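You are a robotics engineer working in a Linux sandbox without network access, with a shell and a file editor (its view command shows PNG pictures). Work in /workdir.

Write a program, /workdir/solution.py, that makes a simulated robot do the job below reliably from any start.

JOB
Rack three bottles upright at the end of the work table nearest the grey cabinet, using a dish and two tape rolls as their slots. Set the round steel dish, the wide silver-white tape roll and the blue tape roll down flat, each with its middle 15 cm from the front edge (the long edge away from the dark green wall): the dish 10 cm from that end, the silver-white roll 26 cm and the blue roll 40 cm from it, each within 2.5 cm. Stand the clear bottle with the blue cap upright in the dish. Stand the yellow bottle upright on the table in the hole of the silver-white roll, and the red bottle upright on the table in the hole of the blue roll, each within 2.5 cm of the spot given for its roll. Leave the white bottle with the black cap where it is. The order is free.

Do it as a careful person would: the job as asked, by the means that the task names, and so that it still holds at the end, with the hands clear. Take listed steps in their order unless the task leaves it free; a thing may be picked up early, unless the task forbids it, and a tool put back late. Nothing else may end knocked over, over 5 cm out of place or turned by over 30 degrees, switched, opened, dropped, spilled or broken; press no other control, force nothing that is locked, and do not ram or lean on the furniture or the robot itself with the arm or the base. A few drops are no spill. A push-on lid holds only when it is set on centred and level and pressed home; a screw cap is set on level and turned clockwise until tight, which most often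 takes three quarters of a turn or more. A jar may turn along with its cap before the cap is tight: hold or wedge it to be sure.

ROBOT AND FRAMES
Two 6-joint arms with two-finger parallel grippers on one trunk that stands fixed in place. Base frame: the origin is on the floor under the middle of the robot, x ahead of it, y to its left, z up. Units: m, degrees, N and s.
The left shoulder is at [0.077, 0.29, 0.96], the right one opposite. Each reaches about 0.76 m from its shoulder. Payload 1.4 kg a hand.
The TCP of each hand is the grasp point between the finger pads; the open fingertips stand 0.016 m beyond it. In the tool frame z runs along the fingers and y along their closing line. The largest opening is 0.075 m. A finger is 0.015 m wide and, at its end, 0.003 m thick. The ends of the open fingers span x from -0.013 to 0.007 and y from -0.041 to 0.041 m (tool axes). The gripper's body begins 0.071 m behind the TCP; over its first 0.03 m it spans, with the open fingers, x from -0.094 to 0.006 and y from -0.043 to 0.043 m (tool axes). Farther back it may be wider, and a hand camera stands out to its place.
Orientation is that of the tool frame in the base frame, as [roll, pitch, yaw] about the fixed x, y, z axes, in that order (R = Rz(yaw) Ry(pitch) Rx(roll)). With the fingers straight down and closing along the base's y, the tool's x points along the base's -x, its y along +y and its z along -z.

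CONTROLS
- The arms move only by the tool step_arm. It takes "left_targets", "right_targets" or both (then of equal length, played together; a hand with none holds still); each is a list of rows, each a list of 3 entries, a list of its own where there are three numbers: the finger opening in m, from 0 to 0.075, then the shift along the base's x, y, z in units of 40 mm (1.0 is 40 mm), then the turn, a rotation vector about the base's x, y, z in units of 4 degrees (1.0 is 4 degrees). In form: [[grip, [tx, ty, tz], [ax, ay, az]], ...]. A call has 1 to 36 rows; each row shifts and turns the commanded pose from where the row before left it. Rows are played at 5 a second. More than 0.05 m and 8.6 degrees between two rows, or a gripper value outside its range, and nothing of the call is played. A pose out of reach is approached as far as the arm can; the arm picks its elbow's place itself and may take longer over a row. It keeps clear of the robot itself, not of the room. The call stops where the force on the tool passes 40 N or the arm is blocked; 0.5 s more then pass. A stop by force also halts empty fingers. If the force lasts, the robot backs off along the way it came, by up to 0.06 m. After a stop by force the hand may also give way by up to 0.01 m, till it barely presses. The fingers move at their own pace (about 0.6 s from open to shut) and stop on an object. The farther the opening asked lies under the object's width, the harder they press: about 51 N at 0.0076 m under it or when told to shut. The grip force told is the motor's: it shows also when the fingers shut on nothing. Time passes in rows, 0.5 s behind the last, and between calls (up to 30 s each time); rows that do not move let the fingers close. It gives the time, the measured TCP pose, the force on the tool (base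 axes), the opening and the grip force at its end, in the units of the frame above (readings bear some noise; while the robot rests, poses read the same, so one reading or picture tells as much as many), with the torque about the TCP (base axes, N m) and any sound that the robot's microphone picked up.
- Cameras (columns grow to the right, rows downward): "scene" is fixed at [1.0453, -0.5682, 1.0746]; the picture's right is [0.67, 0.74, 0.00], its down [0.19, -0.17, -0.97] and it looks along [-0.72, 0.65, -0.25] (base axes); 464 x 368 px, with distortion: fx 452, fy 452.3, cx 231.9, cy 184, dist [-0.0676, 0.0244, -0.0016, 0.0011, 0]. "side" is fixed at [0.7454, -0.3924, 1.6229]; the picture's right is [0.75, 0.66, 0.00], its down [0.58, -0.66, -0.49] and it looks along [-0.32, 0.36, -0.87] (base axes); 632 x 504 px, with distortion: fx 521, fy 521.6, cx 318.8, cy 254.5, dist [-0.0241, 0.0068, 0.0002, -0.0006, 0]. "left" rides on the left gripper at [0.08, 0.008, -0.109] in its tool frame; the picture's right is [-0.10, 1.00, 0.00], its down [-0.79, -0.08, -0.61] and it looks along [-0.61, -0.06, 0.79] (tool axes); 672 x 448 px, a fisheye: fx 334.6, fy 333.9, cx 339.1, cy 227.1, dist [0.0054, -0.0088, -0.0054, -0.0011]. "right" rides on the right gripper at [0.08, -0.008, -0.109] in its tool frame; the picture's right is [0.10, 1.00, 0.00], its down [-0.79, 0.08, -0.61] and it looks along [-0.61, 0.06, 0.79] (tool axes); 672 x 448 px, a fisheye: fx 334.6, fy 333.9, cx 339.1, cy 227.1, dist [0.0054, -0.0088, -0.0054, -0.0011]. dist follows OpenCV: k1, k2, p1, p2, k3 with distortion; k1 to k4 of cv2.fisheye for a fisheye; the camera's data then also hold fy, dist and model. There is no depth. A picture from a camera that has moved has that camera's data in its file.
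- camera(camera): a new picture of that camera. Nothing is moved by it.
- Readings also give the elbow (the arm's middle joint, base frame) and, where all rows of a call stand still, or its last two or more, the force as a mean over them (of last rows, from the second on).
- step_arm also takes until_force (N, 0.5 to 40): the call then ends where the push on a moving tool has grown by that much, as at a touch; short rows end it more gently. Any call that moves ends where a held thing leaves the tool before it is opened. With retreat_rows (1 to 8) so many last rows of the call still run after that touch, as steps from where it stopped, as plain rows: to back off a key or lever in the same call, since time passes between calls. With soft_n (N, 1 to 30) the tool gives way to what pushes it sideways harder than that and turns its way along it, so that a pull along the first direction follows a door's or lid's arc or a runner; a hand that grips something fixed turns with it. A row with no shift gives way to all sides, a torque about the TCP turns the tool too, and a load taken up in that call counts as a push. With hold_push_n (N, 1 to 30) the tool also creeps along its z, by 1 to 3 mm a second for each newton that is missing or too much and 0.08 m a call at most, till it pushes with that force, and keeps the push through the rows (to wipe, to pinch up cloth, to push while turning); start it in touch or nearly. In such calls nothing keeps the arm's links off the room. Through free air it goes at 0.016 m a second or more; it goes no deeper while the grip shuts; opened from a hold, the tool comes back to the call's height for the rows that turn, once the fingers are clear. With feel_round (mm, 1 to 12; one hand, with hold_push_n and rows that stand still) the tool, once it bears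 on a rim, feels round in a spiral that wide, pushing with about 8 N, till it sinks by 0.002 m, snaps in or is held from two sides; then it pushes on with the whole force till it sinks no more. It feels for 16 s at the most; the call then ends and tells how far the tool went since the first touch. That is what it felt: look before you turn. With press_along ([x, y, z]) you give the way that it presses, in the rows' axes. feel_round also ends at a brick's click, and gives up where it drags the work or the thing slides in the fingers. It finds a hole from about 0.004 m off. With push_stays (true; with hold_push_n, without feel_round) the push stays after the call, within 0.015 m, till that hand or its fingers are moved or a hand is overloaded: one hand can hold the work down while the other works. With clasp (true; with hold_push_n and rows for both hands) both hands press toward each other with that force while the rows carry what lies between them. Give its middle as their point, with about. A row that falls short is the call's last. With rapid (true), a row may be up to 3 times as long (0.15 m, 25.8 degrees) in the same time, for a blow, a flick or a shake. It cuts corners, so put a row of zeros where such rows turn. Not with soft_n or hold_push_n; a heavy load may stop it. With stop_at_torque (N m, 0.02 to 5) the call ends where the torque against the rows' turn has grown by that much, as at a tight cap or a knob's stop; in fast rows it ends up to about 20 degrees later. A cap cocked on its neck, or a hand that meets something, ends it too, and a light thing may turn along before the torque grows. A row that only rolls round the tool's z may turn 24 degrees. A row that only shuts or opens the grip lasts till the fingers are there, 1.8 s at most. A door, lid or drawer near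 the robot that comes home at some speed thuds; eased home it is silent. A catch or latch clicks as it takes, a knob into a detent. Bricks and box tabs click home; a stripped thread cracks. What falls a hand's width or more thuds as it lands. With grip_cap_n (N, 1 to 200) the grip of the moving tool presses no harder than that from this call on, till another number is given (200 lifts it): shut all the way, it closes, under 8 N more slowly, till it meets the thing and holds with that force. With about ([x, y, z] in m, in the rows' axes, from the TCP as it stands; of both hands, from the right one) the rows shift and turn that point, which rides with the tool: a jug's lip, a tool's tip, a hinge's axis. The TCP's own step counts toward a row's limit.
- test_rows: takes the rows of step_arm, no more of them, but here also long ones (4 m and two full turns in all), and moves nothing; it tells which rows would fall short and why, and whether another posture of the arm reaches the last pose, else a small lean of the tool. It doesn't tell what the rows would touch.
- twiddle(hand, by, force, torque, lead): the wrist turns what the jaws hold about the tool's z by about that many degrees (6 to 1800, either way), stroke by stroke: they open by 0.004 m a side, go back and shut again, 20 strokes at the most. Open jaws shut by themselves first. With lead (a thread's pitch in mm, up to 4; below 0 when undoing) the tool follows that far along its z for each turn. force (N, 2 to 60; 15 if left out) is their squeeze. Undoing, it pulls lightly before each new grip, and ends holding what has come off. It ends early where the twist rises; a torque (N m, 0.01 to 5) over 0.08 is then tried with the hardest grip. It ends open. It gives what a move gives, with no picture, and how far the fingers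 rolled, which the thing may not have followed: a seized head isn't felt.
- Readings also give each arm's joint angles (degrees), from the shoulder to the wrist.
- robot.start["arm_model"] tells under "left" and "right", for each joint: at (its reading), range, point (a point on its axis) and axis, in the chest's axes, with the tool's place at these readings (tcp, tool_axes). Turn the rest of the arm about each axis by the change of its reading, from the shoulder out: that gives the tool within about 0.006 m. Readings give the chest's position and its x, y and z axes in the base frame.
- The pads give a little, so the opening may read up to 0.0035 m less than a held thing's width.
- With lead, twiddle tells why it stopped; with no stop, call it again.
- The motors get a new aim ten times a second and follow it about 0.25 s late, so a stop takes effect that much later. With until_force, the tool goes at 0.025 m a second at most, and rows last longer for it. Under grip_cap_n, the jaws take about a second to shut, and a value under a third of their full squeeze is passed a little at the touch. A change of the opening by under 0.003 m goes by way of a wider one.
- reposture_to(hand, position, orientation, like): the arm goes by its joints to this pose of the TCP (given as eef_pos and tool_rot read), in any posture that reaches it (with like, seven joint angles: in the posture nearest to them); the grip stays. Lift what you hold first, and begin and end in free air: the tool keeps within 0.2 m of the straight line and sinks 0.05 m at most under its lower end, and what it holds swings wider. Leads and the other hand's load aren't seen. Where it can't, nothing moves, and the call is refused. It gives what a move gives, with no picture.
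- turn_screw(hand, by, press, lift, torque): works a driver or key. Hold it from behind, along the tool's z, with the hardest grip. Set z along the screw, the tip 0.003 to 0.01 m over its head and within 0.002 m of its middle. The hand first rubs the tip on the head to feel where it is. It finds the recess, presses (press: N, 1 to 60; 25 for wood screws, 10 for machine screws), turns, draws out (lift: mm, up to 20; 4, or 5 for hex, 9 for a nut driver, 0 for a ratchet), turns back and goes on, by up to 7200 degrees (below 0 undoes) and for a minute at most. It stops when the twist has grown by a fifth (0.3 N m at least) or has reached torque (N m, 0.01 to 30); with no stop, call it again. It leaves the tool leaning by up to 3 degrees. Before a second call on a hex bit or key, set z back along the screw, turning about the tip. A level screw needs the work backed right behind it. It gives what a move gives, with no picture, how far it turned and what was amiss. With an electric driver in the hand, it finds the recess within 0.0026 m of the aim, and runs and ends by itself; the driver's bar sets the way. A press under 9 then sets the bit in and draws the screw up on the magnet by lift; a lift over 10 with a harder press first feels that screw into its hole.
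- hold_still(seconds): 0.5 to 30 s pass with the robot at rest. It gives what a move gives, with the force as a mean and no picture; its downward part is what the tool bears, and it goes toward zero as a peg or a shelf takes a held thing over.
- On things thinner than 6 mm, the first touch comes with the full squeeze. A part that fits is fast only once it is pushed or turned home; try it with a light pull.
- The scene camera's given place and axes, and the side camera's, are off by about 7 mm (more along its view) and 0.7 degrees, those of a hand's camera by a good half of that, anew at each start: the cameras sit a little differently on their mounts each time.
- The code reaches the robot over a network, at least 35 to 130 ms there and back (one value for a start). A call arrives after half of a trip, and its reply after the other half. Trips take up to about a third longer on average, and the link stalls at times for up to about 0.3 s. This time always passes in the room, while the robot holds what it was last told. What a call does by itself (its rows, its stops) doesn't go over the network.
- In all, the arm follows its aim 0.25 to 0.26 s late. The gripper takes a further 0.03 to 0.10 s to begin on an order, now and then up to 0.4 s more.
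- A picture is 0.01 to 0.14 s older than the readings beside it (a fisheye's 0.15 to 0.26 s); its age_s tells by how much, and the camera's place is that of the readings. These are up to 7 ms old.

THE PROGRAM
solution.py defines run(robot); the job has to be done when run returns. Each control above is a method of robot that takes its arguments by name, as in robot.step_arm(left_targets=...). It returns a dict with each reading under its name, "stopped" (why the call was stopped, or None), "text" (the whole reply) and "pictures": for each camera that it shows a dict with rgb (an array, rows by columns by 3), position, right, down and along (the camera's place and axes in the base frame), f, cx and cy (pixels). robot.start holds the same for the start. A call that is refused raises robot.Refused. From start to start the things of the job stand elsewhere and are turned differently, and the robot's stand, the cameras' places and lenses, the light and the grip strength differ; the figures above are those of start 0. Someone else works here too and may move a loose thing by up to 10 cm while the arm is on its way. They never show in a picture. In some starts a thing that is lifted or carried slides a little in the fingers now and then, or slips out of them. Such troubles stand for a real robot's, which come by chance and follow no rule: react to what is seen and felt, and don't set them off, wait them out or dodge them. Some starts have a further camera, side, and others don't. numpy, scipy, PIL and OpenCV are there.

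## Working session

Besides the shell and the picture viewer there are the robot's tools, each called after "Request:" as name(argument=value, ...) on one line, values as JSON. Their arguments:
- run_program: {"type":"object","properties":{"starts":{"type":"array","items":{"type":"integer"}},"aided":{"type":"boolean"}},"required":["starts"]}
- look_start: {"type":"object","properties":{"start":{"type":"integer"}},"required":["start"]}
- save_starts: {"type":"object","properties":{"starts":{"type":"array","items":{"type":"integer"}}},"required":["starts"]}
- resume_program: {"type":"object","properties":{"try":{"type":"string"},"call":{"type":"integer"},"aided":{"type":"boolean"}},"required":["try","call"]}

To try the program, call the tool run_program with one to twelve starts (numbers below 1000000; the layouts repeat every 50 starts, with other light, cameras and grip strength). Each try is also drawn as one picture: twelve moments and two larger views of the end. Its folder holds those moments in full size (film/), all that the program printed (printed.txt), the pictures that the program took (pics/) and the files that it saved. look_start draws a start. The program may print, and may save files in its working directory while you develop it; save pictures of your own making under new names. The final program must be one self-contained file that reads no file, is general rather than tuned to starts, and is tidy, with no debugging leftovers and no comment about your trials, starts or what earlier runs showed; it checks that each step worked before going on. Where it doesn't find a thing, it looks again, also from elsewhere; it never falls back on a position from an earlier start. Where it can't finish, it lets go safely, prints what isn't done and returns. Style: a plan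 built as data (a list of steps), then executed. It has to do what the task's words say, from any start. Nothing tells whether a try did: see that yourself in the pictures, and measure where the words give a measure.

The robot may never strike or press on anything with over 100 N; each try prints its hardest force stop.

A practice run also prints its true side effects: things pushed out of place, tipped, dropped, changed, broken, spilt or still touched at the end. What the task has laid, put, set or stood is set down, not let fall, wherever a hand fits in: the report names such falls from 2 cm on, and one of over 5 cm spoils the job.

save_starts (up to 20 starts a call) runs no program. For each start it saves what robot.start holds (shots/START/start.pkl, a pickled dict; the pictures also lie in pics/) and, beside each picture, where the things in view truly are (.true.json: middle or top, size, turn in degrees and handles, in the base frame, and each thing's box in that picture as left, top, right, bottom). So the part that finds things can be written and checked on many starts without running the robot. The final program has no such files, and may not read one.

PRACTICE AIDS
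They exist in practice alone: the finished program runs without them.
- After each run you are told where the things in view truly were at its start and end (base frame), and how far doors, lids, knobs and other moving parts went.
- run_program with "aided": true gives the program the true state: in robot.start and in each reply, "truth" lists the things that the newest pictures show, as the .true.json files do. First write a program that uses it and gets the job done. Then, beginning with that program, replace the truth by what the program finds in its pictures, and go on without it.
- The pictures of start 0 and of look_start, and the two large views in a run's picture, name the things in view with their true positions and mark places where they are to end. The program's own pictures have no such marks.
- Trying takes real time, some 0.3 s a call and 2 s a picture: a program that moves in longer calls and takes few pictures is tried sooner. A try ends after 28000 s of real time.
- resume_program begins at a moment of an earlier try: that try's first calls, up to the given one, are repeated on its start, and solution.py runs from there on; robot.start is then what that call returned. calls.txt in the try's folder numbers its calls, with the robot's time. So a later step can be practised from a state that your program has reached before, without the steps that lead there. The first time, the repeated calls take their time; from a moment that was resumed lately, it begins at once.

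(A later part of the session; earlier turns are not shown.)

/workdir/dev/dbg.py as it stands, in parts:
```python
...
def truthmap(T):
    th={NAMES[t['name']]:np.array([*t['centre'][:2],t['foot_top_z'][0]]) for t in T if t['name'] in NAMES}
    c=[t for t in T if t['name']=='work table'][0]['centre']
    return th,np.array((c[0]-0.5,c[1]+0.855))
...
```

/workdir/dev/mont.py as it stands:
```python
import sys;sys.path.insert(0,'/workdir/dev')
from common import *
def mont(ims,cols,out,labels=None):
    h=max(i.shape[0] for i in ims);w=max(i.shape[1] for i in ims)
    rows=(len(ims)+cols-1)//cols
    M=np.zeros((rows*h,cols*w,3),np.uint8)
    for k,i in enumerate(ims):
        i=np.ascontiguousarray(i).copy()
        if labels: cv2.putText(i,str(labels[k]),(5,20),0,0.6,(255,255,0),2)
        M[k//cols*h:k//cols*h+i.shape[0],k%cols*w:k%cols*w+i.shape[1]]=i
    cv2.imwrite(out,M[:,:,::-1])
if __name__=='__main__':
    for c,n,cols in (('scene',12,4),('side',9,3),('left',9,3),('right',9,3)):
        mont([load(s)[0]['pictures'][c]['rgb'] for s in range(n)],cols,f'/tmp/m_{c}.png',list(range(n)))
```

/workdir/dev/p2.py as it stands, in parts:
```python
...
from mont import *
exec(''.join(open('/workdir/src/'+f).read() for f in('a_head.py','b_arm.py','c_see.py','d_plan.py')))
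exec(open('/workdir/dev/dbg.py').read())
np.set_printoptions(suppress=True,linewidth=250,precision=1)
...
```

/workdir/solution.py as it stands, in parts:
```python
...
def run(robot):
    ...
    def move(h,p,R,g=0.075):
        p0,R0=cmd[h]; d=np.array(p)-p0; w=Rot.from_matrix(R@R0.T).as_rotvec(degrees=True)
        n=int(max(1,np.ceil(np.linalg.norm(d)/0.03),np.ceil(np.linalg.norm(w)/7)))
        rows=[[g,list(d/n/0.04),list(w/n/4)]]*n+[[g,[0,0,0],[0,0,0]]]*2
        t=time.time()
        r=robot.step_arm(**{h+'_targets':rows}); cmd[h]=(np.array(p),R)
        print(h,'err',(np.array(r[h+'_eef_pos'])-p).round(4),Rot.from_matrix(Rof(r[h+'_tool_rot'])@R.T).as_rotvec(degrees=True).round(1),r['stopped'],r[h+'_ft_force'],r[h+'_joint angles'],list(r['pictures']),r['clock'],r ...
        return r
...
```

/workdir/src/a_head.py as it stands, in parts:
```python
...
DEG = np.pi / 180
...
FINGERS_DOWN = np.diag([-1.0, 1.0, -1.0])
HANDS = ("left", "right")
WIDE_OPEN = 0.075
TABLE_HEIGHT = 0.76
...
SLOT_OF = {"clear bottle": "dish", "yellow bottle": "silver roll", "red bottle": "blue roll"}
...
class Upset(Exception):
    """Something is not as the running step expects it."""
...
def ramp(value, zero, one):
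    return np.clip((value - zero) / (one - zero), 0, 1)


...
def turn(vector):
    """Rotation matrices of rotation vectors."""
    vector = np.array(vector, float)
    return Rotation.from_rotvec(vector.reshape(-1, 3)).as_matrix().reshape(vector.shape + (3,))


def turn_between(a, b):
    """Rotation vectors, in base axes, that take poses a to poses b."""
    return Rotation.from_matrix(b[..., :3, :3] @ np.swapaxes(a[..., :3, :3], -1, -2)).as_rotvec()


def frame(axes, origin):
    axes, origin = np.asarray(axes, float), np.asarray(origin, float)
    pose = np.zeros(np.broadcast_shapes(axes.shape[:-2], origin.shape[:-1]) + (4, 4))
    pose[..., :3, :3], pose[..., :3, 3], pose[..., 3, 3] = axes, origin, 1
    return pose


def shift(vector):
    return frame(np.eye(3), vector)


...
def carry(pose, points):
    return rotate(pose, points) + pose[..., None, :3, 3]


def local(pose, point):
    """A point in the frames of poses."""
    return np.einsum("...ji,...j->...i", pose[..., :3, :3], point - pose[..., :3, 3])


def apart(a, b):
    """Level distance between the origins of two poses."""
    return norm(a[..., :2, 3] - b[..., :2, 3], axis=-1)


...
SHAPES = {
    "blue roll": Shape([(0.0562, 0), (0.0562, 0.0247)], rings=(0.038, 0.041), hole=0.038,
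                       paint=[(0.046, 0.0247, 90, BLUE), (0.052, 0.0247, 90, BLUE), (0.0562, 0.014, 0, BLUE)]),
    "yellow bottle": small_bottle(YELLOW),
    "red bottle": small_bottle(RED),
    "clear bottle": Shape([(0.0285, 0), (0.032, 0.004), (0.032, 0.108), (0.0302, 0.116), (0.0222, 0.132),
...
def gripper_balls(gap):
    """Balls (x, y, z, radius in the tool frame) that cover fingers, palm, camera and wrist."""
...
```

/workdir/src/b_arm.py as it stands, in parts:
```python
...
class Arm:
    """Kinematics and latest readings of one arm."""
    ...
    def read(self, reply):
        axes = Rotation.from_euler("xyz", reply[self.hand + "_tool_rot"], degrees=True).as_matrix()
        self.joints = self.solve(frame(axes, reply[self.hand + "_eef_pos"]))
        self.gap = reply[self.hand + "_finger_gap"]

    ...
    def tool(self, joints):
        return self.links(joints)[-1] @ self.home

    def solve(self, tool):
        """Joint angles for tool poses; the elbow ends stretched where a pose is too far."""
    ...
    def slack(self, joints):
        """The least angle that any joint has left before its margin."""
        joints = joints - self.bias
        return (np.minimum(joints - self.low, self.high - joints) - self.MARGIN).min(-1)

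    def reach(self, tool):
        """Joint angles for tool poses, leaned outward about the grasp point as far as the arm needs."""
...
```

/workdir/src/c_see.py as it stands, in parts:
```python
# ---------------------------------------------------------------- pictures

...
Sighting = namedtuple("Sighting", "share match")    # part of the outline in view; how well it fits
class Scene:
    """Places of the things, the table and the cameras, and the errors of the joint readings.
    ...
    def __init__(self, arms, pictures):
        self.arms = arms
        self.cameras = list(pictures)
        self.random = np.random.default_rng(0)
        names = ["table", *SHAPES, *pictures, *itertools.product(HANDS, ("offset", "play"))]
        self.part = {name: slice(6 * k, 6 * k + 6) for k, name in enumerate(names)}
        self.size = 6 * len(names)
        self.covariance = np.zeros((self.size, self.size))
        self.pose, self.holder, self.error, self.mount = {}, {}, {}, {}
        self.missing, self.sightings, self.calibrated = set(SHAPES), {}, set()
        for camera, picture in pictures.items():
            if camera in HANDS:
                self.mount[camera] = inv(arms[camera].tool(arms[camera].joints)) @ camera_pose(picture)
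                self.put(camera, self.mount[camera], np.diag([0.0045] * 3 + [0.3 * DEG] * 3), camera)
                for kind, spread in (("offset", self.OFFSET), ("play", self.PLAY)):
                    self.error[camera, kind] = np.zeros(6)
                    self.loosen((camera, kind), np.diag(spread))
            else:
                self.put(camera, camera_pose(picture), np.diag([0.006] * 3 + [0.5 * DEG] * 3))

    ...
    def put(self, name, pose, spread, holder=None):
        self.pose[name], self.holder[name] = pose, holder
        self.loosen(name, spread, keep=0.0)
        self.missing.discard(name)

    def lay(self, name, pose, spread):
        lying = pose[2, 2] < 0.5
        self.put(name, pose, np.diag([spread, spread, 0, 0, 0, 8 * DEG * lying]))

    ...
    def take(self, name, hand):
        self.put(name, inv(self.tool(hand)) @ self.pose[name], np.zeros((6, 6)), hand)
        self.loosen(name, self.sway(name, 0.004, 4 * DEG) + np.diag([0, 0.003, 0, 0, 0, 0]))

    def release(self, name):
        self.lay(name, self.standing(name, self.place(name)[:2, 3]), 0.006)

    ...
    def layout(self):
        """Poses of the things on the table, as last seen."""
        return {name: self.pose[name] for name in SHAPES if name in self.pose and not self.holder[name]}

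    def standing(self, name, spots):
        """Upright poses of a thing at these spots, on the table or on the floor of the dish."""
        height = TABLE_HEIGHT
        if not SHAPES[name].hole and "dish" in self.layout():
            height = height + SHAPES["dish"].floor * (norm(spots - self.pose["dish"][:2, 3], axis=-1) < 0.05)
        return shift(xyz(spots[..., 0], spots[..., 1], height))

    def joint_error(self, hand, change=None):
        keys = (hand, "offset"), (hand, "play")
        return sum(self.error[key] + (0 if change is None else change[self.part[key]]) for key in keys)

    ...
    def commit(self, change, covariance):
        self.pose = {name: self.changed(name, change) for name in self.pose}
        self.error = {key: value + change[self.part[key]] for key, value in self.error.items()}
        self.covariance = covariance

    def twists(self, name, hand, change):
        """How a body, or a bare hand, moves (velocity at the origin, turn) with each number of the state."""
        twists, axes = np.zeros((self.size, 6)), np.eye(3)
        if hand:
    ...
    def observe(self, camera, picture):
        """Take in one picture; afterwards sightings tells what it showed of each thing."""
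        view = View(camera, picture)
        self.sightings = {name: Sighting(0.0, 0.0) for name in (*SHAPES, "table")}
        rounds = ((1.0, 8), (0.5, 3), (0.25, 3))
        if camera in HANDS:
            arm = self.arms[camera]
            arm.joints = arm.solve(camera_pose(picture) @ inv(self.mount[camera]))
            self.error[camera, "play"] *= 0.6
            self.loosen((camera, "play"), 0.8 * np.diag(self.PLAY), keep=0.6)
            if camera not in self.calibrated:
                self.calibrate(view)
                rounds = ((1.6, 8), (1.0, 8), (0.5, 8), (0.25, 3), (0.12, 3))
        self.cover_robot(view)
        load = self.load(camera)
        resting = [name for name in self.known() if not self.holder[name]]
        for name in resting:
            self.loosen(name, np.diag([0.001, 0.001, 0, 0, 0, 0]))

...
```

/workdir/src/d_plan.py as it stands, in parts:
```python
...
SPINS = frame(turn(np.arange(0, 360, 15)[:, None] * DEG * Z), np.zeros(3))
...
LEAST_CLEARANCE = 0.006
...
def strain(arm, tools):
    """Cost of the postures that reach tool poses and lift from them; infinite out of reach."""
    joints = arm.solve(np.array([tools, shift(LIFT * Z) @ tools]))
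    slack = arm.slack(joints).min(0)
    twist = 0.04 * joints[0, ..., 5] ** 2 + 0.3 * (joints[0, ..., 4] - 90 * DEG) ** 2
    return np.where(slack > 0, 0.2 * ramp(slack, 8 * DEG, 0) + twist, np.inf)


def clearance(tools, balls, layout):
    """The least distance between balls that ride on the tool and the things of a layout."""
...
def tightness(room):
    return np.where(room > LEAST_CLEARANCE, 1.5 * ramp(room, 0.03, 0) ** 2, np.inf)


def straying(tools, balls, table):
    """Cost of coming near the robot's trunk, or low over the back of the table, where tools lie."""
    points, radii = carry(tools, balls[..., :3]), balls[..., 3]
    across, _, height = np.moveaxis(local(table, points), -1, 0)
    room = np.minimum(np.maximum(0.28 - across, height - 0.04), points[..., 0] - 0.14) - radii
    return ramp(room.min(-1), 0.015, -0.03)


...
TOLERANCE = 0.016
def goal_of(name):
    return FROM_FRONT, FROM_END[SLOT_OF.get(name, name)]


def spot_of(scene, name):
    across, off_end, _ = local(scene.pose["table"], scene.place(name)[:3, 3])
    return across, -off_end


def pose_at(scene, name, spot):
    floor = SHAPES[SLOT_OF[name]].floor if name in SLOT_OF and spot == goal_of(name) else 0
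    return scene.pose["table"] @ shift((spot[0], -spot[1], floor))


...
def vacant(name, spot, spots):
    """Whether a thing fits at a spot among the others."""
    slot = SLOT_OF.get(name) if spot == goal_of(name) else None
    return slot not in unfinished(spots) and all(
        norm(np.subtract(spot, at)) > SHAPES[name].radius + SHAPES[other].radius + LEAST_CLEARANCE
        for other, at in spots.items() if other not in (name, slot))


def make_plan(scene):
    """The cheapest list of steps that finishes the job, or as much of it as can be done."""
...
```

```bash
cd /workdir; cat > src/e_do.py <<'E'


# ---------------------------------------------------------------- ways through the air

CRUISE = TABLE_HEIGHT + 0.24


def lookout(x, y, heading):
    return frame(turn(heading * DEG * Z) @ turn(-12 * DEG * Y) @ FINGERS_DOWN, (x, y, CRUISE + 0.03))


PARKED = {"left": lookout(0.24, 0.51, 45), "right": lookout(0.24, -0.51, -45)}
LOOKOUTS = [("left", lookout(0.31, 0.27, 0)), ("right", lookout(0.31, -0.18, 0)), ("left", lookout(0.33, 0.06, -10)),
            ("right", lookout(0.42, -0.3, 35)), ("left", lookout(0.44, 0.25, -55)), ("right", lookout(0.44, -0.05, 60))]


def straight(start, goal, count=8):
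    part = np.linspace(0, 1, count)[:, None]
    return frame(turn(part * turn_between(start, goal)) @ start[:3, :3],
                 start[:3, 3] + part * (goal[:3, 3] - start[:3, 3]))


def route(scene, hand, goal, lowest):
    """Tool poses that go up, across and down to a goal: clear of all things, short and low."""
    arm, start, load = scene.arms[hand], scene.tool(hand), scene.load(hand)
    spin = np.diff(arm.reach(np.array([start, goal])), axis=0)[0] @ arm.axes[:, 2] * Z
    part = np.r_[np.zeros(5), np.linspace(0, 1, 25), np.ones(5)][:, None]
    rise = np.r_[np.arange(5) / 5, np.ones(25), np.arange(5)[::-1] / 5][:, None]
    rest = turn_between(start, turn(-spin) @ goal[:3, :3])
    line = start[:3, 3] + part * (goal[:3, 3] - start[:3, 3])
    sideways = np.cross(Z, line[-1] - line[0]) * np.sin(np.pi * part)
    ways = frame(turn(part * spin) @ turn(part * rest) @ start[:3, :3],
                 [line + bulge * sideways + rise * np.maximum(level - line[:, 2:], 0) * Z
                  for level in np.arange(lowest, CRUISE + 0.17, 0.025) for bulge in np.linspace(-0.4, 0.4, 9)])
    joints = arm.reach(ways)
    tools, balls = arm.tool(joints), gripper_balls(max(arm.gap, arm.grip))
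    costs = (norm(np.diff(ways[..., :3, 3], axis=1), axis=-1).sum(-1)
             + 10 * ramp(arm.slack(joints).min(-1), -9 * DEG, -15 * DEG)
             + norm(tools - ways, axis=(-1, -2)).max(-1) * (0.5 if load else 0.1))
    if load:
        shell = carry(scene.pose[load], SHAPES[load].shell)
        balls = np.vstack([balls, np.c_[shell, np.full(len(shell), 0.003)]])
        across, _, height = np.moveaxis(local(scene.pose["table"], (tools @ scene.pose[load])[..., :3, 3]), -1, 0)
        costs += 2 * height.mean(-1) + 5 * ramp(across, 0.07, -0.02).mean(-1)
    if "table" in scene.pose:
        costs += straying(tools, balls, scene.pose["table"]).max(-1)
    room = clearance(tools, balls, scene.layout())
    best = (costs + 4 * (ramp(room, 0.035, 0) ** 2).mean(-1) + 20 * ramp(room[:, 5:-5].min(-1), 0.012, -0.03)).argmin()
    if room[best, 5:-5].min() < min(0.003, room[best, 0]):
        raise Upset(f"the {hand} hand has no clear way")
    return tools[best]


# ---------------------------------------------------------------- doing

class Worker:
    """Moves the arms through the steps of a plan and checks what comes of each."""

    def __init__(self, robot):
        self.robot = robot
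        self.arms = {hand: Arm(hand, robot.start) for hand in HANDS}
        self.scene = Scene(self.arms, robot.start["pictures"])
        self.fixed_cameras = [camera for camera in robot.start["pictures"] if camera not in HANDS]
        for camera in (*self.fixed_cameras, *HANDS):
            self.scene.observe(camera, robot.start["pictures"][camera])

    # -- moving

    def play(self, hand, rows, **options):
        """Play rows of (shift, turn), then let the arm come to rest."""
        rows = [[self.arms[hand].grip, (step / 0.04).tolist(), (twist / (4 * DEG)).tolist()]
                for step, twist in [*rows, *np.zeros((2, 2, 3))]]
        for first in range(0, len(rows), 36):
            reply = self.robot.step_arm(**{hand + "_targets": rows[first:first + 36]}, **options)
            for arm in self.arms.values():
                arm.read(reply)
            if reply["stopped"]:
                raise Upset(f"the {hand} arm stopped: {reply['stopped']}")

    def follow(self, hand, poses, pace, **options):
        """Go through true tool poses at pace (m a row), starting and ending gently."""
        arm = self.arms[hand]
        joints = np.vstack([arm.joints, arm.reach(poses[1:]) - arm.bias])
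        tools = arm.tool(joints)
        lengths = np.maximum(norm(np.diff(tools[:, :3, 3], axis=0), axis=1),
                             0.27 * norm(turn_between(tools[:-1], tools[1:]), axis=1))
        progress = np.r_[0, np.cumsum(lengths + 1e-9)]
        count = int(progress[-1] / pace) + 3
        speed = np.minimum(np.minimum(np.arange(count) + 1, count - np.arange(count)), 3)
        marks = np.r_[0, np.cumsum(speed)] / speed.sum() * progress[-1]
        tools = arm.tool(np.transpose([np.interp(marks, progress, joint) for joint in joints.T]))
        self.play(hand, zip(np.diff(tools[:, :3, 3], axis=0), turn_between(tools[:-1], tools[1:])), **options)

    def travel(self, hand, goal, lowest=TABLE_HEIGHT):
        self.follow(hand, route(self.scene, hand, goal, lowest), 0.02 if self.scene.load(hand) else 0.03)

    def slide(self, hand, goal, tolerance=0.003, tries=3, **options):
        """Go straight to a pose, and make up for what the soft joints lag behind."""
        for _ in range(tries):
            here = self.scene.tool(hand)
            if norm(here[:3, 3] - goal[:3, 3]) > tolerance:
                self.follow(hand, straight(here, goal), 0.012, **options)

    def rise(self, hand, height):
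        self.slide(hand, shift(height * Z) @ self.scene.tool(hand), tolerance=0.008, tries=2)

    def park(self, hand):
        if apart(self.scene.tool(hand), PARKED[hand]) > 0.05:
            self.travel(hand, PARKED[hand], CRUISE)

    def bring(self, hand, goal):
        """Take an empty hand over the table, with the other one out of its way."""
        self.park(HANDS[hand == "left"])
        self.travel(hand, goal, CRUISE)

    def set_grip(self, hand, opening):
        self.arms[hand].grip = opening
        self.play(hand, np.zeros((2, 2, 3)))

    # -- looking

    def look(self, camera):
        self.scene.observe(camera, self.robot.camera(camera=camera)["pictures"][camera])

    def survey(self, least=0):
        """Look over the table, from more and more places while something is not found."""
        for count, (hand, pose) in enumerate(LOOKOUTS):
            if count >= least and "table" in self.scene.pose and not self.scene.missing:
                break
            self.arms[hand].grip = WIDE_OPEN
            self.bring(hand, pose)
            for camera in (hand, *self.fixed_cameras):
                self.look(camera)
        if "table" not in self.scene.pose:
            raise Upset("the corner of the table is not to be seen")

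    def expect(self, name, pose, tolerance):
        """The last picture has to show the thing at this pose."""
        if self.scene.sightings[name].match < Scene.DOUBTED or apart(self.scene.place(name), pose) > tolerance:
            raise Upset(f"the {name} is not seen where it was expected")

    def expect_room(self, name, tool, opening):
        others = {other: pose for other, pose in self.scene.layout().items() if other != name}
        if clearance(tool, gripper_balls(opening), others) < LEAST_CLEARANCE / 2:
            raise Upset(f"there is no room for the hand beside the {name}")

    def expect_held(self, step):
        if abs(self.arms[step.hand].gap - step.grasp.width) > 0.008:
            raise Upset(f"the {step.thing} is not held as it should be")

    # -- one step

    def pick(self, step):
        name, hand, grasp, _ = step
        scene, planned = self.scene, self.scene.place(name)

        def target(height=0.0):
            return shift(height * Z) @ scene.place(name) @ grasp.tool

        def look_again():
            self.look(hand)
            self.expect(name, planned, 0.02)
            self.expect_room(name, target(), grasp.opening)

        self.arms[hand].grip = grasp.opening
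        self.bring(hand, target() @ shift((CRUISE - target()[2, 3]) / target()[2, 2] * Z))
        look_again()
        self.travel(hand, target(SHAPES[name].height + 0.04 - grasp.tool[2, 3]))
        look_again()
        self.slide(hand, target(scene.tool(hand)[2, 3] - target()[2, 3]), tolerance=0.005)
        self.slide(hand, target(0.004), tries=1, until_force=25)
        look_again()
        self.slide(hand, target(), tolerance=0.002)
        self.set_grip(hand, 0.0)
        self.expect_held(step)
        scene.take(name, hand)
        self.rise(hand, 0.025)
        self.look(hand)
        self.expect_held(step)

    def place(self, step):
        name, hand, grasp, spot = step
        scene, slot = self.scene, SLOT_OF.get(name) if spot == goal_of(name) else None

        def destination():
            return scene.standing(name, scene.pose[slot][:2, 3]) if slot else pose_at(scene, name, spot)

        def target(height=0.0):
            return shift(height * Z) @ destination() @ spin @ inv(scene.pose[name])

        tools, balls = destination() @ SPINS @ inv(scene.pose[name]), gripper_balls(grasp.opening)
        costs = (np.minimum(strain(self.arms[hand], tools), 3 - self.arms[hand].slack(self.arms[hand].solve(tools)))
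                 + straying(tools, balls, scene.pose["table"]) + tightness(clearance(tools, balls, scene.layout())))
        spin = SPINS[costs.argmin()]
        hover = 0.025 + (SHAPES[slot].height - SHAPES[slot].floor if slot else 0)
        self.travel(hand, target(hover))
        for height in (0.012, -0.004):
            self.look(hand)
            self.expect_held(step)
            if not vacant(name, spot, {other: spot_of(scene, other) for other in scene.layout()}):
                raise Upset(f"the place for the {name} is not ready")
            self.expect_room(name, target(), grasp.opening)
            self.slide(hand, target(hover))
            self.slide(hand, target(height), tries=1, until_force=25)
            hover = height
        self.set_grip(hand, grasp.opening)
        scene.release(name)
        self.look(hand)
        self.rise(hand, SHAPES[name].height + 0.05 - grasp.tool[2, 3])
        self.look(hand)
        self.expect(name, destination(), TOLERANCE)

    def do(self, step):
        self.pick(step)
        self.place(step)


def run(robot):
    worker = Worker(robot)
    worker.survey(1)
    for _ in range(4):
        try:
            for step in make_plan(worker.scene):
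                worker.do(step)
            break
        except Upset as upset:
            print(upset)
            if any(worker.scene.load(hand) for hand in HANDS):
                return
    for hand in HANDS:
        worker.park(hand)
E
cat > dev/rec.py <<'E'


# ---------------------------------------------------------------- practice recorder
import pickle as _pickle, time as _time, traceback as _tb, copy as _copy
_NAMES={'steel parts dish':'dish','duct tape':'silver roll','masking tape':'blue roll','distilled water bottle':'clear bottle','guitar polish bottle':'yellow bottle','string cleaner bottle':'red bottle','fret polish bottle':'white bottle'}
_LOG=[];_ST={'n':0,'truth':{},'fresh':set()}
np.set_printoptions(suppress=True,linewidth=250,precision=1)
def _truth(r):
    if 'truth' in r:
        _ST['fresh']=set()
        for t in r['truth']:
            n=_NAMES.get(t['name'],'table' if t['name']=='work table' else None)
            if n: _ST['truth'][n]=t;_ST['fresh'].add(n)
class _Robot:
    def __init__(s,r): s._r=r;s.start=r.start;s.Refused=r.Refused;_truth(r.start)
    def __getattr__(s,k):
        def call(**a):
            _ST['n']+=1
            r=getattr(s._r,k)(**a);_truth(r)
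            if k!='camera':
                h='left' if 'left_targets' in a else 'right'
                rows=a.get(h+'_targets',[])
                d=np.sum([x[1] for x in rows],0)*40 if rows else 0
                print('  %3d t=%5.1f %s n=%2d d=%s p=%s g=%.1f/%.1f gf=%.0f F=%s %s%s'%(_ST['n'],r['clock'],h[0],len(rows),d,np.array(r[h+'_eef_pos'])*1e3,r[h+'_finger_gap']*1e3,rows[0][0]*1e3 if rows else -1,r[h+'_gripper_force'],np.array(r.get(h+'_mean force',r[h+'_ft_force'])),'STOP '+str(r['stopped']) if r['stopped'] else '',
                      ' '.join('['+x+': '+str(r[x])+']' for x in r if not x.startswith(('left_','right_','chest','left joints','right joints')) and x not in('stopped','text','clock','truth','pictures'))))
            return r
        return call
_observe=Scene.observe
def _obs(s,camera,picture,*a,**k):
    ok,png=cv2.imencode('.png',np.asarray(picture['rgb']),[cv2.IMWRITE_PNG_COMPRESSION,1])
    ev=dict(kind='observe',n=_ST['n'],camera=camera,args=(a,k),picture={**picture,'rgb':png},arms={h:(x.joints.copy(),x.gap) for h,x in s.arms.items()},truth=dict(_ST['truth']),fresh=set(_ST['fresh']))
    _LOG.append(ev);t=_time.process_time()
    out=_observe(s,camera,picture,*a,**k)
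    txt=[]
    T=_ST['truth']
    for n in SHAPES:
        if n in s.missing: txt.append(n[:3]+' MISSING');continue
        g=s.sightings[n]
        if g.share<0.05: continue
        e=''
        if n in T and 'table' in T and 'table' in s.pose:
            c=local(s.pose['table'],carry(s.place(n),np.array([[0,0,T[n]['size'][2]/2]]))[0]);tc=T['table']['centre']
            e=' e=%d,%d,%d'%tuple(np.rint((c-(np.array(T[n]['centre'])-[tc[0]-0.5,tc[1]+0.855,0.76]))*1e3))
            if s.holder[n] or T[n].get('tilt'): e+=' tilt %.0f/%s'%(np.degrees(np.arccos(min(1,s.place(n)[2,2]))),T[n].get('tilt'))
        elif s.holder[n]: e=' tilt %.0f z=%.0f'%(np.degrees(np.arccos(min(1,s.place(n)[2,2]))),(s.place(n)[2,3]-0.76)*1e3)
        txt.append('%s%s %.1f/%.2f%s'%(n[:3],'*' if s.holder[n] else '',g.share,g.match,e))
    print('  %3d LOOK %s %.1fs'%(_ST['n'],camera,_time.process_time()-t),' | '.join(txt),'| tab %.2f'%s.sightings['table'].match)
    return out
Scene.observe=_obs
def _wrap(name):
    f=getattr(Scene,name)
    def g(s,*a):
        _LOG.append(dict(kind=name,n=_ST['n'],args=a,arms={h:(x.joints.copy(),x.gap) for h,x in s.arms.items()}));return f(s,*a)
    setattr(Scene,name,g)
for _n in('take','release','lose'):
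    if hasattr(Scene,_n): _wrap(_n)
_do=Worker.do
def _do2(s,st):
    R=st.grasp.tool[:3,:3]
    print('STEP',st.thing,st.hand,st.spot,'p%d y%d o%d'%(np.degrees(np.arcsin(-R[2,0])),np.degrees(np.arctan2(-R[0,1],R[1,1])),st.grasp.opening*1e3))
    return _do(s,st)
Worker.do=_do2
_run=run
def run(robot):
    start={k:v for k,v in robot.start.items() if k!='pictures'}
    start['pictures']={c:{k:v for k,v in p.items() if k!='rgb'} for c,p in robot.start['pictures'].items()}
    _LOG.append(dict(kind='start',start=start))
    try: _run(_Robot(robot))
    except Exception: print(_tb.format_exc())
    finally: _pickle.dump(_LOG,open('log.pkl','wb'))
E
cat > dev/build.sh <<'E'
#!/bin/bash
cd /workdir
cat src/a_head.py src/b_arm.py src/c_see.py src/d_plan.py src/e_do.py > solution.py
[ "$1" = final ] || cat dev/rec.py >> solution.py
python3 -m py_compile solution.py && rm -rf __pycache__; wc -l solution.py
E
chmod +x dev/build.sh
python3 - <<'E'
s=open('/workdir/src/c_see.py').read()
s=s.replace("""        self.covariance = covariance

    def twists""","""        self.covariance = covariance
        for hand, arm in self.arms.items():
            arm.bias = self.joint_error(hand)

    def twists""")
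s=s.replace("""            self.error[camera, "play"] *= 0.6
""","""            self.error[camera, "play"] *= 0.6
            arm.bias = self.joint_error(camera)
""")
s=s.replace("        self.cameras = list(pictures)\n","")
open('/workdir/src/c_see.py','w').write(s)
E
dev/build.sh
cat > dev/fake.py <<'E'
import sys,time;sys.path.insert(0,'/workdir/dev')
from mont import *
exec(''.join(open('/workdir/src/'+f).read() for f in('a_head.py','b_arm.py','c_see.py','d_plan.py','e_do.py')))
exec(open('/workdir/dev/dbg.py').read())
np.set_printoptions(suppress=True,linewidth=250,precision=0)
class Fake:
    class Refused(Exception): pass
    def __init__(s,S,verbose):
        s.start=S;s.arms={h:Arm(h,S) for h in HANDS};s.T={h:a.tool(a.joints) for h,a in s.arms.items()};s.g={h:0.075 for h in HANDS};s.t=0;s.n=0;s.v=verbose;s.worst=9
    def step_arm(s,**a):
        s.n+=1
        for h in HANDS:
            zs=[];sl=[]
            for g,d,w in a.get(h+'_targets',[]):
                assert norm(d)*0.04<0.05 and norm(w)*4<8.6
                s.T[h]=frame(turn(np.array(w)*4*DEG)@s.T[h][:3,:3],s.T[h][:3,3]+np.array(d)*0.04);s.g[h]=g or W['w'];s.t+=0.2
                q=s.arms[h].solve(s.T[h]);sl.append(np.minimum(q-s.arms[h].low,s.arms[h].high-q).min());zs.append(s.T[h][2,3])
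            if zs:
                s.worst=min(s.worst,min(sl))
                if s.v: print('  ',h,len(zs),s.T[h][:3,3]*1e3,'zmax %.0f slack %.0f'%(max(zs)*1e3-760,min(sl)/DEG),q/DEG)
                l=W['sc'].load(h)
                if l: W['top'][l]=max(W['top'].get(l,0),max(zs)-0.76-W['h'])
        r={'stopped':None}
        for h in HANDS: r.update({h+'_eef_pos':s.T[h][:3,3],h+'_tool_rot':Rotation.from_matrix(s.T[h][:3,:3]).as_euler('xyz',degrees=True),h+'_finger_gap':s.g[h]})
        return r
    def camera(s,camera): return {'pictures':{camera:None}}
W={}
def obs(sc,c,p):
    W['sc']=sc
    if 'table' not in sc.pose:
        for n,p in th.items(): sc.lay(n,shift(p),0.01)
        sc.put('table',shift([*tb,0.76]),np.eye(6))
    sc.sightings={n:Sighting(1,1) for n in SHAPES}
Scene.observe=obs
do=Worker.do
def do2(s,st):
    W['w']=st.grasp.width;W['h']=st.grasp.tool[2,3]
    if len(starts)<3: print(st.thing,st.hand,st.spot)
    do(s,st)
Worker.do=do2
starts=eval(sys.argv[1])
for s in starts:
    S,T=load(s);th,tb=truthmap(T);t=time.time();f=Fake(S,len(starts)<3);W['top']={}
    run(f);print(s,'cpu %.1f'%(time.time()-t),'calls',f.n,'t %.0f'%f.t,'worst slack %.1f'%(f.worst/DEG),{k[:3]:round(v*1e3) for k,v in W['top'].items()})
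E
export OMP_NUM_THREADS=1 OPENBLAS_NUM_THREADS=1; python3 dev/fake.py "[0]"; python3 dev/fake.py "range(36)"
```

```text
1328 solution.py
   right 18 [ 240. -510. 1030.] zmax 270 slack 4 [-49.   1.  92.  76.  89.  -4.]
   left 10 [ 310.  270. 1030.] zmax 270 slack 7 [ 7. -5. 97. 76. 91.  6.]
dish left (0.15, 0.1)
   left 14 [ 444.   16. 1000.] zmax 269 slack 13 [33. 25. 74. 52. 91. 51.]
   left 12 [540. -41. 841.] zmax 233 slack 35 [32. 58. 54. 39. 91. 51.]
   left 8 [540. -41. 805.] zmax 78 slack 40 [32. 60. 58. 33. 91. 51.]
   left 5 [540. -41. 801.] zmax 44 slack 44 [32. 61. 58. 32. 91. 51.]
   left 4 [540. -41. 801.] zmax 41 slack 44 [32. 61. 58. 32. 91. 51.]
   left 7 [540. -41. 826.] zmax 66 slack 42 [32. 59. 56. 36. 91. 51.]
   left 36 [474. 377. 826.] zmax 150 slack 26 [-17.  26. 114.  12.  81.  34.]
   left 6 [474. 377. 813.] zmax 64 slack 60 [-17.  28. 115.  10.  81.  34.]
   left 6 [474. 377. 797.] zmax 50 slack 59 [-17.  30. 116.   6.  81.  34.]
   left 4 [474. 377. 797.] zmax 37 slack 59 [-17.  30. 116.   6.  81.  34.]
   left 9 [474. 377. 847.] zmax 87 slack 60 [-17.  23. 112.  17.  81.  34.]
clear bottle left (0.15, 0.1)
   left 20 [ 434.  182. 1000.] zmax 240 slack 25 [18. 18. 79. 63. 91.  2.]
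   left 6 [461. 175. 971.] zmax 234 slack 26 [17. 24. 77. 59. 91.  2.]
   left 8 [461. 175. 929.] zmax 208 slack 30 [17. 24. 86. 49. 91.  2.]
   left 5 [461. 175. 925.] zmax 168 slack 39 [17. 24. 87. 48. 91.  2.]
   left 4 [461. 175. 925.] zmax 165 slack 40 [17. 24. 87. 48. 91.  2.]
   left 7 [461. 175. 950.] zmax 190 slack 34 [17. 24. 82. 54. 91.  2.]
   left 17 [523. 330. 991.] zmax 250 slack 12 [-4. 37. 53. 70. 89. -4.]
   left 8 [523. 330. 951.] zmax 228 slack 19 [-4. 35. 65. 60. 89. -4.]
   left 6 [523. 330. 935.] zmax 188 slack 29 [-4. 35. 69. 56. 89. -4.]
   left 4 [523. 330. 935.] zmax 175 slack 32 [-4. 35. 69. 56. 89. -4.]
   left 9 [523. 330. 991.] zmax 231 slack 18 [-4. 37. 53. 70. 89. -4.]
silver roll right (0.09, 0.3)
   left 16 [ 240.  510. 1030.] zmax 270 slack 12 [-49.   1.  92.  76.  89.  -4.]
   right 21 [ 350. -332. 1000.] zmax 269 slack 13 [-15.  -1. 102.  71.  61. -73.]
   right 11 [ 408. -230.  848.] zmax 233 slack 19 [  5.  15. 120.  26.  66. -51.]
   right 8 [ 408. -231.  801.] zmax 84 slack 51 [  5.  21. 124.  16.  66. -51.]
   right 5 [ 408. -231.  797.] zmax 40 slack 50 [  5.  22. 125.  15.  66. -51.]
   right 4 [ 408. -231.  797.] zmax 37 slack 50 [  5.  22. 125.  15.  66. -51.]
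   right 7 [ 408. -230.  822.] zmax 62 slack 51 [  5.  18. 123.  21.  66. -51.]
   right 33 [428. 150. 822.] zmax 100 slack 18 [50. 61. 51. 38. 85. -9.]
   right 6 [428. 150. 809.] zmax 60 slack 38 [50. 62. 53. 36. 85. -9.]
   right 6 [428. 150. 793.] zmax 46 slack 39 [50. 63. 54. 33. 85. -9.]
   right 4 [428. 150. 793.] zmax 33 slack 41 [50. 63. 54. 33. 85. -9.]
   right 10 [428. 150. 854.] zmax 94 slack 32 [50. 60. 46. 45. 85. -9.]
silver roll left (0.15, 0.26)
   right 34 [ 240. -510. 1030.] zmax 270 slack 12 [-49.   1.  92.  76.  89.  -4.]
   left 17 [ 440.  186. 1000.] zmax 269 slack 9 [17. 30. 61. 79. 90.  2.]
   left 10 [474. 177. 848.] zmax 232 slack 11 [17. 40. 79. 50. 90.  2.]
   left 8 [474. 177. 801.] zmax 84 slack 38 [17. 44. 84. 42. 90.  2.]
   left 5 [474. 177. 797.] zmax 40 slack 46 [17. 45. 84. 41. 90.  2.]
   left 4 [474. 177. 797.] zmax 37 slack 47 [17. 45. 84. 41. 90.  2.]
   left 7 [474. 177. 822.] zmax 62 slack 42 [17. 42. 82. 46. 90.  2.]
   left 22 [486. 186. 822.] zmax 62 slack 34 [ 13.  44.  79.  54. 100.  73.]
   left 6 [486. 186. 809.] zmax 60 slack 34 [ 13.  45.  80.  52. 100.  73.]
   left 6 [486. 186. 793.] zmax 46 slack 37 [ 13.  46.  82.  49. 100.  73.]
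   left 4 [486. 186. 793.] zmax 33 slack 39 [ 13.  46.  82.  49. 100.  73.]
   left 10 [486. 186. 854.] zmax 94 slack 28 [ 13.  42.  75.  60. 100.  73.]
yellow bottle left (0.15, 0.26)
   left 24 [ 414.   40. 1000.] zmax 240 slack 2 [36. 42. 41. 85. 91.  6.]
   left 7 [437.  26. 931.] zmax 232 slack 4 [36. 49. 45. 76. 91.  6.]
   left 11 [437.  26. 852.] zmax 167 slack 13 [36. 49. 64. 58. 91.  6.]
   left 5 [437.  26. 848.] zmax 91 slack 31 [36. 49. 64. 57. 91.  6.]
   left 4 [437.  26. 848.] zmax 88 slack 31 [36. 49. 64. 57. 91.  6.]
   left 7 [437.  26. 873.] zmax 113 slack 26 [36. 48. 60. 62. 91.  6.]
   left 17 [524. 172. 921.] zmax 175 slack 5 [15. 55. 36. 79. 90.  0.]
   left 10 [524. 172. 860.] zmax 158 slack 10 [15. 53. 54. 63. 90.  0.]
   left 6 [524. 172. 844.] zmax 97 slack 26 [15. 54. 57. 60. 90.  0.]
   left 4 [524. 172. 844.] zmax 84 slack 28 [15. 54. 57. 60. 90.  0.]
   left 12 [524. 172. 937.] zmax 177 slack 3 [15. 58. 27. 85. 90.  0.]
blue roll right (0.15, 0.4)
   left 23 [ 240.  510. 1030.] zmax 270 slack 3 [-49.   1.  92.  76.  89.  -4.]
   right 15 [ 494. -306. 1000.] zmax 269 slack 13 [-1. 29. 64. 67. 90. -1.]
   right 11 [ 574. -306.  825.] zmax 232 slack 22 [-1. 52. 65. 43. 90. -1.]
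   right 8 [ 574. -306.  786.] zmax 61 slack 46 [-1. 55. 69. 36. 90. -1.]
   right 5 [ 574. -306.  782.] zmax 25 slack 52 [-1. 55. 69. 36. 90. -1.]
   right 4 [ 574. -306.  782.] zmax 22 slack 52 [-1. 55. 69. 36. 90. -1.]
   right 7 [ 574. -306.  807.] zmax 47 slack 48 [-1. 53. 67. 40. 90. -1.]
   right 25 [524. -16. 807.] zmax 100 slack 21 [ 32.  64.  45.  53. 101.  31.]
   right 6 [524. -16. 794.] zmax 45 slack 32 [ 32.  65.  47.  51. 101.  31.]
   right 6 [524. -16. 778.] zmax 31 slack 33 [ 32.  66.  49.  48. 101.  31.]
   right 4 [524. -16. 778.] zmax 18 slack 35 [ 32.  66.  49.  48. 101.  31.]
   right 9 [524. -16. 831.] zmax 71 slack 27 [ 32.  64.  41.  58. 101.  31.]
red bottle left (0.15, 0.4)
   right 30 [ 240. -510. 1030.] zmax 270 slack 10 [-49.   1.  92.  76.  89.  -4.]
   left 24 [ 373.  -63. 1000.] zmax 270 slack 13 [50. 29. 65. 55. 92.  4.]
   left 8 [ 435. -125.  931.] zmax 234 slack 22 [49. 56. 35. 59. 92.  3.]
   left 11 [ 435. -125.  852.] zmax 167 slack 23 [49. 55. 56. 39. 92.  3.]
   left 5 [ 435. -125.  848.] zmax 91 slack 43 [49. 55. 57. 38. 92.  3.]
   left 4 [ 435. -125.  848.] zmax 88 slack 43 [49. 55. 57. 38. 92.  3.]
   left 7 [ 435. -125.  873.] zmax 113 slack 39 [49. 54. 52. 44. 92.  3.]
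   left 16 [524.  33. 898.] zmax 150 slack 30 [30. 44. 65. 41. 90. -0.]
   left 8 [524.  33. 860.] zmax 135 slack 48 [30. 45. 71. 33. 90. -0.]
   left 6 [524.  33. 844.] zmax 97 slack 55 [30. 46. 73. 30. 90. -0.]
   left 4 [524.  33. 844.] zmax 84 slack 58 [30. 46. 73. 30. 90. -0.]
   left 12 [524.  33. 937.] zmax 177 slack 38 [30. 44. 57. 50. 90. -0.]
   left 25 [ 240.  510. 1030.] zmax 270 slack 12 [-49.   1.  92.  76.  89.  -4.]
0 cpu 4.3 calls 84 t 177 worst slack 1.9 {'dis': 109, 'cle': 85, 'sil': 63, 'yel': 87, 'blu': 78, 'red': 62}
0 cpu 4.4 calls 84 t 177 worst slack 1.9 {'dis': 109, 'cle': 85, 'sil': 63, 'yel': 87, 'blu': 78, 'red': 62}
1 cpu 3.4 calls 74 t 155 worst slack 2.6 {'dis': 59, 'blu': 78, 'cle': 85, 'red': 62, 'sil': 163, 'yel': 87}
2 cpu 3.1 calls 72 t 147 worst slack 1.7 {'dis': 59, 'blu': 129, 'cle': 85, 'red': 63, 'sil': 164, 'yel': 87}
3 cpu 3.4 calls 74 t 152 worst slack 2.4 {'dis': 59, 'blu': 78, 'cle': 85, 'red': 62, 'sil': 163, 'yel': 87}
4 cpu 3.5 calls 75 t 156 worst slack 1.5 {'sil': 113, 'yel': 87, 'dis': 84, 'blu': 53, 'cle': 85, 'red': 62}
5 cpu 3.2 calls 74 t 155 worst slack 2.6 {'dis': 59, 'blu': 78, 'cle': 85, 'red': 62, 'sil': 164, 'yel': 87}
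6 cpu 3.0 calls 71 t 144 worst slack 1.5 {'sil': 88, 'yel': 87, 'dis': 84, 'blu': 78, 'cle': 85, 'red': 62}
7 cpu 3.0 calls 72 t 148 worst slack 3.3 {'dis': 59, 'cle': 85, 'sil': 138, 'yel': 87, 'blu': 103, 'red': 62}
8 cpu 3.0 calls 71 t 145 worst slack 3.2 {'dis': 59, 'cle': 85, 'sil': 88, 'yel': 87, 'blu': 78, 'red': 62}
9 cpu 3.7 calls 74 t 155 worst slack 2.6 {'dis': 59, 'cle': 85, 'sil': 113, 'yel': 87, 'blu': 78, 'red': 62}
10 cpu 3.3 calls 74 t 155 worst slack 2.6 {'dis': 59, 'cle': 85, 'sil': 113, 'yel': 87, 'blu': 53, 'red': 62}
11 cpu 3.1 calls 73 t 149 worst slack 1.8 {'sil': 138, 'yel': 87, 'dis': 134, 'cle': 85, 'blu': 78, 'red': 62}
12 cpu 3.2 calls 74 t 156 worst slack 2.6 {'dis': 59, 'cle': 85, 'sil': 88, 'yel': 87, 'blu': 78, 'red': 62}
13 cpu 3.2 calls 73 t 149 worst slack 1.6 {'dis': 59, 'cle': 85, 'sil': 88, 'yel': 87, 'blu': 53, 'red': 62}
14 cpu 3.1 calls 72 t 144 worst slack 1.6 {'sil': 138, 'yel': 87, 'dis': 84, 'blu': 78, 'cle': 85, 'red': 62}
15 cpu 3.3 calls 74 t 155 worst slack 2.6 {'dis': 84, 'cle': 85, 'sil': 113, 'yel': 87, 'blu': 53, 'red': 62}
16 cpu 4.3 calls 84 t 176 worst slack 2.0 {'sil': 88, 'yel': 87, 'dis': 84, 'blu': 25, 'cle': 85, 'red': 63}
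17 cpu 4.7 calls 84 t 177 worst slack 4.0 {'sil': 138, 'yel': 87, 'dis': 109, 'cle': 87, 'blu': 78, 'red': 62}
18 cpu 3.2 calls 72 t 151 worst slack 2.6 {'dis': 134, 'cle': 85, 'sil': 139, 'yel': 87, 'blu': 103, 'red': 62}
19 cpu 3.3 calls 71 t 138 worst slack 2.6 {'dis': 59, 'cle': 85, 'sil': 113, 'yel': 87, 'blu': 78, 'red': 62}
20 cpu 3.3 calls 72 t 140 worst slack 5.6 {'dis': 59, 'blu': 78, 'cle': 85, 'red': 62, 'sil': 164, 'yel': 87}
21 cpu 3.2 calls 72 t 147 worst slack 1.5 {'dis': 59, 'cle': 85, 'sil': 113, 'yel': 87, 'blu': 78, 'red': 62}
22 cpu 4.1 calls 84 t 171 worst slack 2.8 {'dis': 25, 'cle': 85, 'sil': 63, 'yel': 87, 'blu': 78, 'red': 62}
23 cpu 3.3 calls 72 t 149 worst slack 2.6 {'dis': 59, 'cle': 85, 'sil': 63, 'yel': 87, 'blu': 78, 'red': 62}
24 cpu 3.1 calls 73 t 156 worst slack 3.2 {'dis': 59, 'cle': 85, 'sil': 113, 'yel': 87, 'blu': 78, 'red': 62}
25 cpu 2.9 calls 71 t 141 worst slack 2.5 {'dis': 59, 'cle': 85, 'sil': 63, 'yel': 87, 'blu': 25, 'red': 62}
26 cpu 3.1 calls 71 t 143 worst slack 4.5 {'dis': 59, 'cle': 85, 'sil': 88, 'blu': 25, 'red': 62, 'yel': 87}
27 cpu 4.0 calls 84 t 173 worst slack 1.9 {'sil': 88, 'yel': 88, 'dis': 84, 'blu': 78, 'cle': 85, 'red': 62}
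28 cpu 3.6 calls 73 t 151 worst slack 2.6 {'dis': 59, 'cle': 85, 'sil': 63, 'yel': 87, 'blu': 78, 'red': 62}
29 cpu 3.4 calls 75 t 157 worst slack 2.4 {'sil': 88, 'yel': 87, 'dis': 84, 'blu': 78, 'cle': 85, 'red': 62}
30 cpu 3.4 calls 72 t 148 worst slack 2.2 {'dis': 59, 'cle': 85, 'sil': 88, 'blu': 25, 'yel': 87, 'red': 62}
31 cpu 2.9 calls 71 t 142 worst slack 1.6 {'dis': 59, 'cle': 85, 'sil': 88, 'blu': 25, 'red': 62, 'yel': 87}
32 cpu 3.0 calls 73 t 150 worst slack 2.4 {'dis': 59, 'blu': 78, 'cle': 85, 'sil': 63, 'red': 62, 'yel': 87}
33 cpu 3.3 calls 74 t 154 worst slack 2.6 {'dis': 59, 'blu': 78, 'cle': 85, 'red': 62, 'sil': 163, 'yel': 87}
34 cpu 3.2 calls 72 t 146 worst slack 2.0 {'dis': 59, 'cle': 85, 'blu': 28, 'red': 62, 'sil': 163, 'yel': 87}
35 cpu 3.3 calls 71 t 143 worst slack 1.5 {'dis': 84, 'cle': 85, 'sil': 88, 'yel': 87, 'blu': 78, 'red': 62}
```

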